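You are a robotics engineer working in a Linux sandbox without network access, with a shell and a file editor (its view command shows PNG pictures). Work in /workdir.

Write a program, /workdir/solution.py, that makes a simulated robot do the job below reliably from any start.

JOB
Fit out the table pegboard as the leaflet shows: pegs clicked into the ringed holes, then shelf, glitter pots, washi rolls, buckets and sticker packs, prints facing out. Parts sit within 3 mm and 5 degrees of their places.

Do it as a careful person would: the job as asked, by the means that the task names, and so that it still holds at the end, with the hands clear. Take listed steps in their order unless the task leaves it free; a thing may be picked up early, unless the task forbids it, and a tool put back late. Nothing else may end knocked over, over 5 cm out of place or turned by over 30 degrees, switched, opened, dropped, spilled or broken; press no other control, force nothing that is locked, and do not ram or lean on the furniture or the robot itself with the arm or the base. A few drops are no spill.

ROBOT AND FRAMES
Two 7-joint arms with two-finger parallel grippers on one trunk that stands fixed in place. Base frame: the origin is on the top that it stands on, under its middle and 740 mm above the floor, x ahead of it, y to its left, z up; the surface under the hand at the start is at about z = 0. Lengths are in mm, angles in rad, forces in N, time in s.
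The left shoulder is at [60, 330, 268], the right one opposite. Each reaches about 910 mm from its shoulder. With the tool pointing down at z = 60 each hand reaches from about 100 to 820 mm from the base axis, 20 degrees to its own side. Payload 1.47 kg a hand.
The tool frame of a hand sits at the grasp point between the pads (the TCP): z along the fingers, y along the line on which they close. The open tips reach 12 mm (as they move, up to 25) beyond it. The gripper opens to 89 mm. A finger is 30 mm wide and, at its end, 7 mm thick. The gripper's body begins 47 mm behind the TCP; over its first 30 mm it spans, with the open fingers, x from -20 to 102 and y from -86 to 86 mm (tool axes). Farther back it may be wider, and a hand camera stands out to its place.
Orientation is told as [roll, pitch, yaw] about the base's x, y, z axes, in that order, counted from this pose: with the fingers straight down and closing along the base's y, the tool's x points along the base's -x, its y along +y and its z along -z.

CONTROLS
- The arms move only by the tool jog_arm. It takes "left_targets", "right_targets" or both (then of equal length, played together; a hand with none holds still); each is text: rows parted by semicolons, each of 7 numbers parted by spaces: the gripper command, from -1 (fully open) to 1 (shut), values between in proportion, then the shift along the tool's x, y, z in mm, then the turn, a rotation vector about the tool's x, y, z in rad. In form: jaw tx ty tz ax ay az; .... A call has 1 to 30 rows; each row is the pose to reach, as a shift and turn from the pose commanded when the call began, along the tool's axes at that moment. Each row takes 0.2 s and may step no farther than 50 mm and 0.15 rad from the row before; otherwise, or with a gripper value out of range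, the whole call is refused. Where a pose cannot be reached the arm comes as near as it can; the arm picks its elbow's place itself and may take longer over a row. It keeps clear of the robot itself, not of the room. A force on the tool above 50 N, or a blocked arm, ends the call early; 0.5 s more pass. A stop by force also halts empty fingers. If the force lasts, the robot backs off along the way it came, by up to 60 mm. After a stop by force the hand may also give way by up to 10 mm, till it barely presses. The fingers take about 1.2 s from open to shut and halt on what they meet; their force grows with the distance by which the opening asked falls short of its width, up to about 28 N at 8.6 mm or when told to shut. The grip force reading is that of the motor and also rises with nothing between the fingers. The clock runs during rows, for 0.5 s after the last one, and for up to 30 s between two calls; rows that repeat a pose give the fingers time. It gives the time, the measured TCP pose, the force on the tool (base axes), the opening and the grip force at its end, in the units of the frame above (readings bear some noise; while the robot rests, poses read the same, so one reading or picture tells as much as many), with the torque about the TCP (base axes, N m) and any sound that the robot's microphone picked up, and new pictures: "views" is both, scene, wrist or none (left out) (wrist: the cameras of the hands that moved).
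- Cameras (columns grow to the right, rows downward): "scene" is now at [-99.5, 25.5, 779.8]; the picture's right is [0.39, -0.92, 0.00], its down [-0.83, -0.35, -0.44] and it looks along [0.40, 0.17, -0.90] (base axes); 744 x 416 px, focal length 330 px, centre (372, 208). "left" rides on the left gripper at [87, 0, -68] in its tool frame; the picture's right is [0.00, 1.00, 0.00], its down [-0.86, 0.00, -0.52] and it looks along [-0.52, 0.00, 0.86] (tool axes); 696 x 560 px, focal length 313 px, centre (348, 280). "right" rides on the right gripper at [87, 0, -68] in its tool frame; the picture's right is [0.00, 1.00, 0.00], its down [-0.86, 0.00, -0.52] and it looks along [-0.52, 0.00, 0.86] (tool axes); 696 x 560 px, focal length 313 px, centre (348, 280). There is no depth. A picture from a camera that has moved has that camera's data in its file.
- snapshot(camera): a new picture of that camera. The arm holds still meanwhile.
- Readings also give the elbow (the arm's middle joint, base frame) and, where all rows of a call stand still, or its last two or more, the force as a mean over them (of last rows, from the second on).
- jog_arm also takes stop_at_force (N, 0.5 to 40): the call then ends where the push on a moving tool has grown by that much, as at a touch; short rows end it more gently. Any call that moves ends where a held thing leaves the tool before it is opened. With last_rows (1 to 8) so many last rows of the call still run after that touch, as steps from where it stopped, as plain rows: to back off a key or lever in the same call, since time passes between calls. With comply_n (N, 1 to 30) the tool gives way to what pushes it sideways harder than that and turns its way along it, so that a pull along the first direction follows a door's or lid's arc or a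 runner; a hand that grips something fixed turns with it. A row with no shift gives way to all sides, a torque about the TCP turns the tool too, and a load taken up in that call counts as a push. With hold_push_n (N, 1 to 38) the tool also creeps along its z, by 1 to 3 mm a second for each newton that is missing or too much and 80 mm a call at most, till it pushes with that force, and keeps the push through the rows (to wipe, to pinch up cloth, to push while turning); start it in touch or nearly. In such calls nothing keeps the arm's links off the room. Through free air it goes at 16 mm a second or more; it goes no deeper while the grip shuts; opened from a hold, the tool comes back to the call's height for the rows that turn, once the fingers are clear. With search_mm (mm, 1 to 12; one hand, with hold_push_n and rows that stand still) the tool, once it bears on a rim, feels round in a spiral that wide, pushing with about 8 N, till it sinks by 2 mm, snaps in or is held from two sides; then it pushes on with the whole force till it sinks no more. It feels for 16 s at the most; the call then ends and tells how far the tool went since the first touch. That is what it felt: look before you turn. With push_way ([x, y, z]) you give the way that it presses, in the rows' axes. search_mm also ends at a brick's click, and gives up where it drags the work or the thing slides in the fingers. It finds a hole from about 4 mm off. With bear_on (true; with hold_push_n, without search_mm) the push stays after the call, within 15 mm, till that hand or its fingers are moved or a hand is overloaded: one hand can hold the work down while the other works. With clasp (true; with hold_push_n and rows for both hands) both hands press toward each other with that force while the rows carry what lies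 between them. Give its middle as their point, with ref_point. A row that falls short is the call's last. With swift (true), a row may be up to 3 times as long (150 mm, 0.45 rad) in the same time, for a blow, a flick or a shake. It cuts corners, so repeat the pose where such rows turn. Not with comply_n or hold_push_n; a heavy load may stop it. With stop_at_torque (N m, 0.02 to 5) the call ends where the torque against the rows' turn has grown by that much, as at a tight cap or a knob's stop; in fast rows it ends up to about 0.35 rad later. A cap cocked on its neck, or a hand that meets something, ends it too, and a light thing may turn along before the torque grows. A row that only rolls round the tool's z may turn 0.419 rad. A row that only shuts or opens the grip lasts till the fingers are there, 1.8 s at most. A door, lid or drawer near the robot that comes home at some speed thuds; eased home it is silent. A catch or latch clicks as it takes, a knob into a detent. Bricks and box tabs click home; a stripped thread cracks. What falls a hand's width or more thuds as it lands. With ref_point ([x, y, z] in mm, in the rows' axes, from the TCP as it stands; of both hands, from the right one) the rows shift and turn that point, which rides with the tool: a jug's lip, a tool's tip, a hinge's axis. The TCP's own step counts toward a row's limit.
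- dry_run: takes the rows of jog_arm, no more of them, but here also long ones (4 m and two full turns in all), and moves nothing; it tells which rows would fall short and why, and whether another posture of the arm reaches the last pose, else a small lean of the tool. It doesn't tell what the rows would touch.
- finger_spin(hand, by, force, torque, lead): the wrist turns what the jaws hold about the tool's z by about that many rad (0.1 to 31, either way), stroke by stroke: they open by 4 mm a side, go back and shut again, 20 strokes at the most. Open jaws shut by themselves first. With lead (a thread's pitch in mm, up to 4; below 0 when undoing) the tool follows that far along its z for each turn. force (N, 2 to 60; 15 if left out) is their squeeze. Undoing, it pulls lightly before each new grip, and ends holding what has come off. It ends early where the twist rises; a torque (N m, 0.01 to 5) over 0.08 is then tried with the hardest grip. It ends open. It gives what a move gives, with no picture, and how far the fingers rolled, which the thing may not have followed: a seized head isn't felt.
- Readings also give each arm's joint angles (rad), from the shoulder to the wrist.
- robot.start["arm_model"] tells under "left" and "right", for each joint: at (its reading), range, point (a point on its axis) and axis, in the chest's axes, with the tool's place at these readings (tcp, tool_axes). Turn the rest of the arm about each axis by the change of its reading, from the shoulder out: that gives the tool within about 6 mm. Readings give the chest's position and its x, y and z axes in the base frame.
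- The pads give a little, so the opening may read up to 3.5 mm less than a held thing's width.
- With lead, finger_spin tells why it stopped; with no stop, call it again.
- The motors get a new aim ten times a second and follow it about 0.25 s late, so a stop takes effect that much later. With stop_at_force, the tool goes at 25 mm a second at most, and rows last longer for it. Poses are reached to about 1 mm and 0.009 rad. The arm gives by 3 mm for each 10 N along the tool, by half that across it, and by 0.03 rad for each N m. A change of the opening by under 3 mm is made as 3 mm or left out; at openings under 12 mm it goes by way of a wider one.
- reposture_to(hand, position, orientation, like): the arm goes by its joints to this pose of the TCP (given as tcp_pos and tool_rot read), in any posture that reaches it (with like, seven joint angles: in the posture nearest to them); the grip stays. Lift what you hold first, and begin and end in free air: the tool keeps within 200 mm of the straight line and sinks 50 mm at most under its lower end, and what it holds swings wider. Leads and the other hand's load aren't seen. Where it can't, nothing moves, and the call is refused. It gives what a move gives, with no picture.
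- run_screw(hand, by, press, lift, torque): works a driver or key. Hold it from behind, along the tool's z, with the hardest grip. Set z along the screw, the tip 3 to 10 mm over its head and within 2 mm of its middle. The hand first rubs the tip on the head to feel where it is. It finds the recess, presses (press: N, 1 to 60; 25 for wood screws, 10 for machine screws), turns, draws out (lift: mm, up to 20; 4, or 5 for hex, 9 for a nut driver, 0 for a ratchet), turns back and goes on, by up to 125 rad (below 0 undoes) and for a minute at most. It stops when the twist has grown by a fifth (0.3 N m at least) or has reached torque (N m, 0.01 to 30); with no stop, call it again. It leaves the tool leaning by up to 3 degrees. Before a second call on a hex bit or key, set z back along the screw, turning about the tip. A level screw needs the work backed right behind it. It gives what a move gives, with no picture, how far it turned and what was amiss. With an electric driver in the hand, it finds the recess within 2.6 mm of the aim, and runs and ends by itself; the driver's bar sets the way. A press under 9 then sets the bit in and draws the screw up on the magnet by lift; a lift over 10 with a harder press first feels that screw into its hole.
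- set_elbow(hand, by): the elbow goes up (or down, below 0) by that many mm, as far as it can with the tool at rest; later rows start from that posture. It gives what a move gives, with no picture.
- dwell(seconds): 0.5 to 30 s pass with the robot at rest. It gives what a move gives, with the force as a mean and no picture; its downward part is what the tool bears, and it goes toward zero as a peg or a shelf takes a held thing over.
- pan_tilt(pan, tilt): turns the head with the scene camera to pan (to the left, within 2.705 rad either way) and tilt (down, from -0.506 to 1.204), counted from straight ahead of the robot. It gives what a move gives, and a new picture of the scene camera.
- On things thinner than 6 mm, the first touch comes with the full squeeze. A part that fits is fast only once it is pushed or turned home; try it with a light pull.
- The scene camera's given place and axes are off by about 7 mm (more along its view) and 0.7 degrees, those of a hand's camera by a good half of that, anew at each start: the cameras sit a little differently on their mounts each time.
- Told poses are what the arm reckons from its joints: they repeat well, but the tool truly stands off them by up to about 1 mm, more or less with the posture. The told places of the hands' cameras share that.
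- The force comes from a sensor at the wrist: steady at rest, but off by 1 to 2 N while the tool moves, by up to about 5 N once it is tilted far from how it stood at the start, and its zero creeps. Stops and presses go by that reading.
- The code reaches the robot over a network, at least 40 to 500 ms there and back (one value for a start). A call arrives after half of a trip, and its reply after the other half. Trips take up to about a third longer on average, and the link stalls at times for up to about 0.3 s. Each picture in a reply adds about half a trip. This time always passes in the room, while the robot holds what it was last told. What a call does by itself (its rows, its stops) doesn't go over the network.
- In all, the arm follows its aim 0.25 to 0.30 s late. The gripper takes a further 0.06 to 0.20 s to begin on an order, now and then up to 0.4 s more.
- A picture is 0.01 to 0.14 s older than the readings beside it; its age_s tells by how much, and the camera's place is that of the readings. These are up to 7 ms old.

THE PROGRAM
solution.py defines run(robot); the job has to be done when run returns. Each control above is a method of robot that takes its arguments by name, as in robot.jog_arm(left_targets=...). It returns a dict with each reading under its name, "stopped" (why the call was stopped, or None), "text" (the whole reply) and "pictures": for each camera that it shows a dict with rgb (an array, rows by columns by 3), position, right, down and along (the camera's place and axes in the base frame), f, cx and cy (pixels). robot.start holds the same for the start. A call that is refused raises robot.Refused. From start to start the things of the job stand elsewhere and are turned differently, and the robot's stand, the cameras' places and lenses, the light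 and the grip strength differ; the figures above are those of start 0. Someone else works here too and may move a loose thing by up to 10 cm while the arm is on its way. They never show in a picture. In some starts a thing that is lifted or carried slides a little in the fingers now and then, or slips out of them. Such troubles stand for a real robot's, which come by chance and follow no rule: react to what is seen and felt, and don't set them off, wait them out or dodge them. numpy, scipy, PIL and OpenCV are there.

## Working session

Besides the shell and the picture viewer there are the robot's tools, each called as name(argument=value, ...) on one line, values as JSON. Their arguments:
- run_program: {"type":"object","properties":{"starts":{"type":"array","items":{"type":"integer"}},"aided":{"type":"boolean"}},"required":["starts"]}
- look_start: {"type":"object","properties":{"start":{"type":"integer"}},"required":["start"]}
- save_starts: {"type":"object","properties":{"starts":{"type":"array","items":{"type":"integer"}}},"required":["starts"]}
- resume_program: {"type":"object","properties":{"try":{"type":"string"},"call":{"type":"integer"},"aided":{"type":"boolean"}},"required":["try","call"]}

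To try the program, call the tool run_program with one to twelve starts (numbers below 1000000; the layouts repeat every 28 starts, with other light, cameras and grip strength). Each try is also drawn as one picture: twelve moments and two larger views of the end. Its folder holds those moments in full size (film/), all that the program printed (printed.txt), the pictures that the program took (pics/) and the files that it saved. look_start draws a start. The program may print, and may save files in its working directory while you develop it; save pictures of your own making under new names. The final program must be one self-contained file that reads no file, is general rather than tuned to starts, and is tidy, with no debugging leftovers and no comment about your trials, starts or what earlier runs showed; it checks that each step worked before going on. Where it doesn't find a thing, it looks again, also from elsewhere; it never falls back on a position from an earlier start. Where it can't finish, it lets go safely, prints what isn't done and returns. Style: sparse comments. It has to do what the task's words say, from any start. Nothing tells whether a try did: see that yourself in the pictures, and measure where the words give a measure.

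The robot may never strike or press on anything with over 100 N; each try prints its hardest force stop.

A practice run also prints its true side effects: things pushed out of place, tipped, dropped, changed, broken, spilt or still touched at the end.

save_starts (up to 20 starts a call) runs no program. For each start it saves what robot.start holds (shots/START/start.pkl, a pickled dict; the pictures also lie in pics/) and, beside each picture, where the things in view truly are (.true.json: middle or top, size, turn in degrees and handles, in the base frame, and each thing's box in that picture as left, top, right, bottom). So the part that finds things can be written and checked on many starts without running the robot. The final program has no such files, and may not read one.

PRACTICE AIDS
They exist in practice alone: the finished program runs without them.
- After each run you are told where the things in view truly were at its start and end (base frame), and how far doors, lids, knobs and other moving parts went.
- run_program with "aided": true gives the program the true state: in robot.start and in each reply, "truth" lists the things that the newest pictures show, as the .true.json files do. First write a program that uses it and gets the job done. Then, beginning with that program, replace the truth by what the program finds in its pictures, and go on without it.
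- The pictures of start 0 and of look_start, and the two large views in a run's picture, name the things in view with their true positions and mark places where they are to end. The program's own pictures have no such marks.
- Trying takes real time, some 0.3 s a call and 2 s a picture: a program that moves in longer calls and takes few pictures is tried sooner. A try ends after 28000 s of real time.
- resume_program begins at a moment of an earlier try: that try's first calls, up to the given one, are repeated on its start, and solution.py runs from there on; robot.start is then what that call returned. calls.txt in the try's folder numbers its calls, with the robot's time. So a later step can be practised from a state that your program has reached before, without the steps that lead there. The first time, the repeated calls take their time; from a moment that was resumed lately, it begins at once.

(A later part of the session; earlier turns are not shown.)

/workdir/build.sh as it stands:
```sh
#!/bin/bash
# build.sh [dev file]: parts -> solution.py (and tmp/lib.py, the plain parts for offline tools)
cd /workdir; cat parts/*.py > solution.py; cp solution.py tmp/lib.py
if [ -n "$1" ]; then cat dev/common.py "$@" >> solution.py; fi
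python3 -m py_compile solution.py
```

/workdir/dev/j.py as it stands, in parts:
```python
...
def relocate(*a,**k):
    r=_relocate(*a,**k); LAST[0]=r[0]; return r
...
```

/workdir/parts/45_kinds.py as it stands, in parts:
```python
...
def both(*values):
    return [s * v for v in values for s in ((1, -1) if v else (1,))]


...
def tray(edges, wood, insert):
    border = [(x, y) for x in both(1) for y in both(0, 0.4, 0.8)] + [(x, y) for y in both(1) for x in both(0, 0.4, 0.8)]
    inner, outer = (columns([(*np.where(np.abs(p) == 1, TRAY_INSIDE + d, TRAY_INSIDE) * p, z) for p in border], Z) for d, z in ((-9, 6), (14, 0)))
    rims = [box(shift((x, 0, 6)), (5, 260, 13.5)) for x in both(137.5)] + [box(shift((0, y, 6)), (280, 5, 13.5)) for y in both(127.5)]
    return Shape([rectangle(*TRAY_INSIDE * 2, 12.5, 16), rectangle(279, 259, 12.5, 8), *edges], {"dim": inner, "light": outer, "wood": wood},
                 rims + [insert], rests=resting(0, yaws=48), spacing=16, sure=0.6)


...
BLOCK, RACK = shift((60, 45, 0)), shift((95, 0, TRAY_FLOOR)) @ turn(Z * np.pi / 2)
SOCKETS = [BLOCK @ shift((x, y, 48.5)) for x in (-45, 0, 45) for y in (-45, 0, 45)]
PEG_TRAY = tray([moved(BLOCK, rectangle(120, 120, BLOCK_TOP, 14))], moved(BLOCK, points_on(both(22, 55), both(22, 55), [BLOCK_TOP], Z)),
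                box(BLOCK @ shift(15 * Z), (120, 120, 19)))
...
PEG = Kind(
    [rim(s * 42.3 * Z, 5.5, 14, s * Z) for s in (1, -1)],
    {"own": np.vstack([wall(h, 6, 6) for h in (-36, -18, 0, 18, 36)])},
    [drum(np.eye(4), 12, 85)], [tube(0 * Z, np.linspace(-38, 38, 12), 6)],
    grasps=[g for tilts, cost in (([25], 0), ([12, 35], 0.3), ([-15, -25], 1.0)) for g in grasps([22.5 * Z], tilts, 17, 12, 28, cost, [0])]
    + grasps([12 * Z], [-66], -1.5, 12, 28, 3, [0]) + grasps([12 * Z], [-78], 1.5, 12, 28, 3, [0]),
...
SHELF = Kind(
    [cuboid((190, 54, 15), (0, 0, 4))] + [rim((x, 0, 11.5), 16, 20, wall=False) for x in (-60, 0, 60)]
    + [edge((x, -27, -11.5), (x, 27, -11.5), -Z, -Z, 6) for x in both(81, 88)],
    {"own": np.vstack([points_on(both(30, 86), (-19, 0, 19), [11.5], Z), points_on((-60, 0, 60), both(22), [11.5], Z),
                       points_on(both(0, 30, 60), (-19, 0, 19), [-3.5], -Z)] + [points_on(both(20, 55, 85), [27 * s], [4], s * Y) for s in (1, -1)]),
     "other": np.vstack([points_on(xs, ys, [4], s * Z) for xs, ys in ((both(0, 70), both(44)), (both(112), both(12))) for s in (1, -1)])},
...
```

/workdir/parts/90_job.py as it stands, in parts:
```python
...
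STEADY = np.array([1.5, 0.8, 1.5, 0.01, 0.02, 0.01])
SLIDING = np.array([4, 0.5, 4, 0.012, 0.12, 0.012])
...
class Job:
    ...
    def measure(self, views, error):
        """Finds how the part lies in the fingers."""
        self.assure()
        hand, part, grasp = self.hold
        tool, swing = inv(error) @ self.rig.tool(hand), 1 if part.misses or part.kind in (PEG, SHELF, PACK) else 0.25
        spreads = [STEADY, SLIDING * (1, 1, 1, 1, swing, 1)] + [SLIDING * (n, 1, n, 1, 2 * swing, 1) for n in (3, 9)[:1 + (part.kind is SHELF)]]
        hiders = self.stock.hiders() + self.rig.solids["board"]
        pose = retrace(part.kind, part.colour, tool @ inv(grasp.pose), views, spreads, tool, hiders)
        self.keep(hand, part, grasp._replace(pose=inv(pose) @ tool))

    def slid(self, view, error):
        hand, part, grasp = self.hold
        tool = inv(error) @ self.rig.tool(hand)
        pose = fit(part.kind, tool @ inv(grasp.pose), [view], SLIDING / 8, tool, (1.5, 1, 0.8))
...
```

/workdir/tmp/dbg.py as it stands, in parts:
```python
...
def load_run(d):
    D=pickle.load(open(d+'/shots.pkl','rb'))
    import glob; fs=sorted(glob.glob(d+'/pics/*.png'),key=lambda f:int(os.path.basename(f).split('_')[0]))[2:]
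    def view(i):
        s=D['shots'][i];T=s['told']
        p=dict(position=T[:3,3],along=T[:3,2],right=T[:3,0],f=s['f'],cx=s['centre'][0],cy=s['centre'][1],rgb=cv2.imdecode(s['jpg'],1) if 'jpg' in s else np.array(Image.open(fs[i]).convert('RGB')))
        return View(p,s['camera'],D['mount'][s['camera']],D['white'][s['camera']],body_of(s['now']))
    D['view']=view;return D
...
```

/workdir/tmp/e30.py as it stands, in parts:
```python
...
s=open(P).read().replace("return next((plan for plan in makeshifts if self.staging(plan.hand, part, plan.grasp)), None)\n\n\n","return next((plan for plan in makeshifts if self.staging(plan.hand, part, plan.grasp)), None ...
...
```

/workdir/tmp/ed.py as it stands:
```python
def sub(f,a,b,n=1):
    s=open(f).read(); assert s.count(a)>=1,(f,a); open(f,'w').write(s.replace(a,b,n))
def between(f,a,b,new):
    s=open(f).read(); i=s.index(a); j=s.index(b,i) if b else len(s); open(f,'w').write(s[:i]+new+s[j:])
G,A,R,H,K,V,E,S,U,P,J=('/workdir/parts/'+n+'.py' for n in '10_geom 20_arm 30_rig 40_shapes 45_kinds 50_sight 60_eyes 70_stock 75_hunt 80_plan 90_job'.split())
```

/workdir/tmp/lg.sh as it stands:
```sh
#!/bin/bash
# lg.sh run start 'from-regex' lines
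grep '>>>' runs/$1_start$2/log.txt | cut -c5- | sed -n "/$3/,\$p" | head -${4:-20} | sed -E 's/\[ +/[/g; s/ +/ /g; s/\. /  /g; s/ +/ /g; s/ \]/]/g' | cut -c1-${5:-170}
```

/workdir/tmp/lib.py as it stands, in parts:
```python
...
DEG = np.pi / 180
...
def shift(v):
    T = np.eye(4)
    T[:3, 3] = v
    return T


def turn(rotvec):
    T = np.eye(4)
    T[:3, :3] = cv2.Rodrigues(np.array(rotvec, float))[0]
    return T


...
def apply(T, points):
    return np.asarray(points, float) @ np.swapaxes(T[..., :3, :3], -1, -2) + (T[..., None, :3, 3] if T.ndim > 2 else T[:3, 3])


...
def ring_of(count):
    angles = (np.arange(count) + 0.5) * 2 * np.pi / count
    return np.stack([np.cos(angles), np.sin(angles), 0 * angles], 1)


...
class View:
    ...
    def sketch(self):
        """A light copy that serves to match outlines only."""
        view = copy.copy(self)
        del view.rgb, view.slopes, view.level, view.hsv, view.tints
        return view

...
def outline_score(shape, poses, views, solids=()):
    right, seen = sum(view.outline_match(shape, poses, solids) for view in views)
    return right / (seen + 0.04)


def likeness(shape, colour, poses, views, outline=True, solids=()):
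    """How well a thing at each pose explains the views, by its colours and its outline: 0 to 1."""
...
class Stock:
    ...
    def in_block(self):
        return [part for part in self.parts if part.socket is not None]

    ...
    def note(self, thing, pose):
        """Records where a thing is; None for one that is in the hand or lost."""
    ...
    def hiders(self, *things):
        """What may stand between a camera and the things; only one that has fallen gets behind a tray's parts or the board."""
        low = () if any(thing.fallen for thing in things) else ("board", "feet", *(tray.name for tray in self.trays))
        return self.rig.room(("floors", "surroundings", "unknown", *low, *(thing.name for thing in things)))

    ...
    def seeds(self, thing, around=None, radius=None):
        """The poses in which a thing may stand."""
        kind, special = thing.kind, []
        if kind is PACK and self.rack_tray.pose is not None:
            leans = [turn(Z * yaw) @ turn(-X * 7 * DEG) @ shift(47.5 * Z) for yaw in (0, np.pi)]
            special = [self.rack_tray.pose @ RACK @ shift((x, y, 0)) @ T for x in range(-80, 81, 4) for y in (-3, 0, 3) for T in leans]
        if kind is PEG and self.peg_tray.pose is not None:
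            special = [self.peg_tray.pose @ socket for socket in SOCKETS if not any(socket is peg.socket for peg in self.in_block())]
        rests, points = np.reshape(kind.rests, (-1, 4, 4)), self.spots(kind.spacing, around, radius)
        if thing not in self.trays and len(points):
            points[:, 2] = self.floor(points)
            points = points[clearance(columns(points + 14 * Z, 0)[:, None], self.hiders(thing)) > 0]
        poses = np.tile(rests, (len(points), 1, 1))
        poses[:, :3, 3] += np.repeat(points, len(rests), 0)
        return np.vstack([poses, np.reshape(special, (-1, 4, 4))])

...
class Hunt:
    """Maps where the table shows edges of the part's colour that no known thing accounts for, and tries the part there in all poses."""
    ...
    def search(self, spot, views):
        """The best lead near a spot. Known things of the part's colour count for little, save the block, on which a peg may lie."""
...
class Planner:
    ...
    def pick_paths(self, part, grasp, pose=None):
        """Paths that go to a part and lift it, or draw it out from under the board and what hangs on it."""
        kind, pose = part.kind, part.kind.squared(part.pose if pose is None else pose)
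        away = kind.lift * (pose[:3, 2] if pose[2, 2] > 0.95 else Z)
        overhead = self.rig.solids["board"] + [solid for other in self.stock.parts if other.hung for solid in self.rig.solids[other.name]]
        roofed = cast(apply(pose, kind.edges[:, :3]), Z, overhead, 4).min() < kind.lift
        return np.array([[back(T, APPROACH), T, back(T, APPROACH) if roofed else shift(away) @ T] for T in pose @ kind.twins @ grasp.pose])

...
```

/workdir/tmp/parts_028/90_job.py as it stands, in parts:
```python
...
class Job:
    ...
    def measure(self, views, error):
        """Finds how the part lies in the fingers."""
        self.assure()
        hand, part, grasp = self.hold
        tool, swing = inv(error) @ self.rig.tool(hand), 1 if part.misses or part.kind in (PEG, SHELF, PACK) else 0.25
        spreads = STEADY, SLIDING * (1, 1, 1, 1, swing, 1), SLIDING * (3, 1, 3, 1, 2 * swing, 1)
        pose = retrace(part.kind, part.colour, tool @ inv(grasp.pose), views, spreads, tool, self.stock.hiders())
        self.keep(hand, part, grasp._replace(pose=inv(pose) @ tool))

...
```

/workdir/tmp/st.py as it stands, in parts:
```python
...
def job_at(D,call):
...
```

```bash
cd /workdir; cat > tmp/e.py <<'E'
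from ed import *
sub(J,'''        spreads = [STEADY, SLIDING * (1, 1, 1, 1, swing, 1)] + [SLIDING * (n, 1, n, 1, 2 * swing, 1) for n in (3, 9)[:1 + (part.kind is SHELF)]]
''','''        spreads = STEADY, SLIDING * (1, 1, 1, 1, swing, 1), SLIDING * (3, 1, 3, 1, 2 * swing, 1)
''')
sub(J,'''views, spreads, tool, hiders)
''','''views, spreads, tool, hiders)
        if part.kind is SHELF:
            fits = [(likeness(SHELF, part.colour, pose[None], views, True, hiders)[0] + 0.1, pose)]
            fits += [relocate(SHELF, part.colour, pose @ shift(x * X), views, SLIDING * (2, 1, 2, 1, 1, 1), tool, hiders) for x in both(30, 60)]
            pose = max(fits, key=lambda found: found[0])[1]
''')
sub(K,"PEG_TRAY = tray(","ASKEW = [np.eye(4)] + [shift(-24.5 * Z) @ turn(way * tilt * DEG) @ shift(38 * Z) for way in ring_of(12) for tilt in (8, 16, 24)]\nPEG_TRAY = tray(")
sub(S,"special = [self.peg_tray.pose @ socket for socket in SOCKETS if not any(socket is peg.socket for peg in self.in_block())]",
 "special = [self.peg_tray.pose @ socket @ T for socket in SOCKETS for T in ASKEW if not any(socket is peg.socket for peg in self.in_block())]")
sub(P,"away = kind.lift * (pose[:3, 2] if pose[2, 2] > 0.95 else Z)","away = kind.lift * (pose[:3, 2] * np.sign(pose[2, 2]) if abs(pose[2, 2]) > (0.85 if kind is PEG else 0.95) else Z)")
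E
cd tmp && python e.py && cd .. && ./build.sh dev/j.py; tmp/lg.sh 028 194 'pick peg 4' 40 150; cat tmp/pg3.py | head -40
```

```text
pick peg 4 t229 #91 left cost 2.8 g2
 confirm v17l True L0.67 moved [-0.4 -0.7 -0] -
 !trouble stopped in row 5 (left hand): the held thing left the tool; the commanded pose is now the measured one pick
 DROP peg 4 #101 at [398 291 143.] hung False
 SEEK peg 4 #101 fallen True near [398.12 291.35 143.46]
 search [397 291.] v18l,19l 0.36 [357 292 52.] -
 search [399 336.] v18l,19l 0.36 [357 292 52.] -
 search [357 583.] v18l,19l 0.58 [388 568 36.] -
 search [297 583.] v18l,19l 0.31 [224 598 5.] -
 search [237 583.] v18l,19l 0.31 [225 597 6.] -
 search [709 299.] v18l,19l,20l 0.28 [734 393 48.] -
 search [549 251.] v18l,19l,20l 0.30 [596 190 10.] -
 search [485 235.] v18l,19l,20l 0.34 [399 292 49.] -
 search [-47 102.] v18l,19l,20l,21l 0.55 [-54 121 50.] -
 search [-47 158.] v18l,19l,20l,21l 0.55 [-28 120 65.] -
 search [585 239.] v18l,19l,20l,21l 0.24 [597 231 24.] -
 search [217 583.] v19l,20l,21l,22l 0.53 [174 571 18.] -
 search [133 579.] v19l,20l,21l,22l 0.53 [87 572 17.] -
 search [77 583.] v19l,20l,21l,22l 0.52 [89 569 19.] -
 search [388 568.] v23l,24l 0.42 [343 599 41.] -
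 verify 0.00 None
 search [581 -173.] v22l,23l,24l,25l 0.53 [616 -143 7.] -
 search [589 27.] v22l,23l,24l,25l 0.61 [558 3 48.] -
 search [121 583.] v22l,23l,24l,25l 0.48 [85 575 36.] -
 search [558 3.] v26l,27l 0.30 [566 79 44.] -
 verify 0.00 None
 connect left leeway 1000 ok False cpu 2
 !trouble no clear way for the arm route
 search [-54 121.] v28r,29l 0.29 [13 168 129.] -
 verify 0.00 None
 search [-28 120.] v30l,31l 0.29 [10 207 116.] -
 verify 0.00 None
 search [87 572.] v32l,33l 0.35 [141 672 22.] -
 verify 0.00 None
 search [577 243.] v31l,32l,33l,34l 0.00
 search [589 -169.] v31l,32l,33l,34l 0.57 [575 -152 14.] -
 search [-43 -166.] v31l,32l,33l,34l 0.53 [-141 -165 11.] -
 search [593 -169.] v32l,33l,34l,35r 0.53 [537 -214 44.] -
 search [493 -149.] v32l,33l,34l,35r 0.49 [526 -232 24.] -
 search [589 -113.] v32l,33l,34l,35r 0.51 [498 -130 38.] -
from st import *
E=pickle.load(open('tmp/pegv.pkl','rb')); C={**pickle.load(open('tmp/pegc_a.pkl','rb')),**pickle.load(open('tmp/pegc_b.pkl','rb'))}; last=None
for n in map(int,sys.argv[1:]):
    e=E[n]
    if e['run']!=last: D=load_run(e['run']); old=[D['view'](i).sketch() for i in range(1,13) if D['shots'][i]['call']<min(D['states'])+1]; last=e['run']
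    job=job_at(D,e['call']); s=job.stock; part=job.P[e['name']]; part.fallen=True; part.socket=None; s.first_views=old; part.doubted=[]
    for t in (*s.trays,*s.parts): s.note(t,C[n]['poses'][t.name])
    views=[D['view'](i) for i in e['views']]; H=Hunt(s,part); t=time.process_time()
    f=lambda l:f'{l.merit:.2f} {l.pose[:3,3].round() if l.merit else ""}'
    print(n,e['run'][-3:],'spot',f(H.search(np.r_[e['spot'],10],views)),'| block',f(H.search(apply(s.peg_tray.pose@BLOCK,30*Z),views)),f'{time.process_time()-t:.0f}s',flush=True)
```

```bash
cd /workdir; tmp/lg.sh 028 194 'pick peg 4' 400 150 | grep -v 'search\|verify 0.00\|connect' | sed -n '6,40p'; cat > tmp/b1.py <<'E'
from a7 import *
D=load_run('runs/028_start194')
old=[D['view'](i).sketch() for i in range(1,13) if D['shots'][i]['call']<min(D['states'])+1]
for vs in ((18,19),(61,62),(68,69),(109,110),(111,112)):
    job=job_at(D,D['shots'][vs[0]]['call']); s=job.stock; part=job.P['peg 4']; part.fallen=True; part.socket=None; s.first_views=old; part.doubted=[]; s.note(part,None)
    views=[D['view'](i) for i in vs]; H=Hunt(s,part); t=time.process_time()
    l=H.search(apply(s.peg_tray.pose@BLOCK,30*Z),views)
    print(vs,len(s.in_block()),round(l.merit,2),l.merit and (l.pose[:3,3].round(1),l.pose[:3,2].round(2),[round(outline_score(PEG,l.pose[None],[v],s.hiders(part))[0],2) for v in views]),(s.peg_tray.pose@SOCKETS[3])[:3,3].round(),round(time.process_time()-t))
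E
OMP_NUM_THREADS=1 timeout 500 python tmp/b1.py
```

```text
 !trouble no clear way for the arm route
 hunt cpu 92 t 386 found False
 !trouble it is not to be found seek
pick peg 5 t638 #239 left cost 3.3 g0
 confirm v43l True L0.68 moved [0.4 0.5 0.1] est-true [-0 0.7 0.2] yaw 90 tilt 0
 place t665 #251 cost 1.6
 slid v44l False L0.75 arm [0.1 0.2 -0.2] est-true [-2.3 1.2 0.4] yaw 90 tilt 89
 seat 1 [-1.6 -1.3 -0.1] [-0.7 -1.6 0.1]
pick peg 6 t686 #260 left cost 4.1 g2
 confirm v45l True L0.67 moved [0.1 0.5 -0.2] est-true [0.4 1.2 0.1] yaw 90 tilt 0
 place t709 #270 cost 1.9
 !trouble reposture_to was refused: it found no way there; nothing moved call
 slid v46l True L0.59 arm [0 0 0.] est-true [-3.2 0.3 -0.4] yaw 92 tilt 90
 measure v47l,48r L0.68 slide [1 -0.5 2.2 0 -0 -0] arm [0 0 0.] w 11.6 est-true [0.1 1 -0.3] yaw 92 tilt 90
 seat 1 [-0.1 -0.9 -0.6] [1.5 -3 3.2]
pick peg 7 t762 #294 left cost 2.0 g2
 confirm v49l True L0.71 moved [-0.7 -0.7 -0] -
 feel stopped #299 stopped in row 4 (left hand): the force on the tool changed by as much [-7.6 -27.9 41.1] [1.7 -2.5 2.8]
 !trouble the fingers missed it fail
pick peg 7 t775 #302 left cost 2.2 g0
 confirm v50l True L0.71 moved [0 0.5 0.1] -
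 place t797 #312 cost 1.3
 slid v51l True L0.66 arm [0.3 -0.1 -0] -
 measure v52l,53r L0.72 slide [-0.7 -0.2 0.4 -0 -0.6 0] arm [0.3 0 -0] w 11.9 -
 seat 1 [-0.5 -0.9 -0.3] [0.1 -1.6 1.9]
pick peg 8 t839 #329 left cost 2.4 g0
 confirm v54l True L0.74 moved [0.1 -0.9 -0] -
 place t858 #338 cost 1.4
 slid v55l False L0.62 arm [0.3 -0.1 0.4] -
 seat 1 [-1.1 -1.1 0] [0.4 -2.9 2.3]
pick peg 9 t876 #346 left cost 2.6 g0
 confirm v56l True L0.70 moved [0.1 0.2 -0.1] -
 !trouble the arm can't follow fail
pick peg 9 t888 #351 left cost 2.2 g0
 confirm v57l True L0.79 moved [0.3 0.8 0.1] -
(18, 19) 5 0.57 (array([404.2, 285.6,  60. ]), array([ 0.2 , -0.24,  0.95]), [np.float64(0.43), np.float64(0.32)]) [398. 291.  49.] 3
(61, 62) 0 0.69 (array([404.9, 284.6,  62.4]), array([ 0.16, -0.15,  0.98]), [np.float64(0.55), np.float64(0.5)]) [399. 292.  49.] 3
(68, 69) 0 0.6 (array([405.5, 284.7,  62.9]), array([ 0.17, -0.16,  0.97]), [np.float64(0.36), np.float64(0.52)]) [399. 292.  49.] 3
(109, 110) 0 0.64 (array([405.7, 286.4,  61.3]), array([ 0.17, -0.14,  0.97]), [np.float64(0.49), np.float64(0.48)]) [399. 292.  49.] 3
(111, 112) 0 0.64 (array([404.3, 285.1,  57.4]), array([ 0.16, -0.17,  0.97]), [np.float64(0.48), np.float64(0.4)]) [399. 292.  49.] 3
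```

```bash
cd /workdir && wc -l parts/*.py
```

```text
   104 parts/10_geom.py
   202 parts/20_arm.py
   329 parts/30_rig.py
   131 parts/40_shapes.py
   181 parts/45_kinds.py
   294 parts/50_sight.py
   182 parts/60_eyes.py
   248 parts/70_stock.py
   176 parts/75_hunt.py
   204 parts/80_plan.py
   429 parts/90_job.py
  2480 total
```

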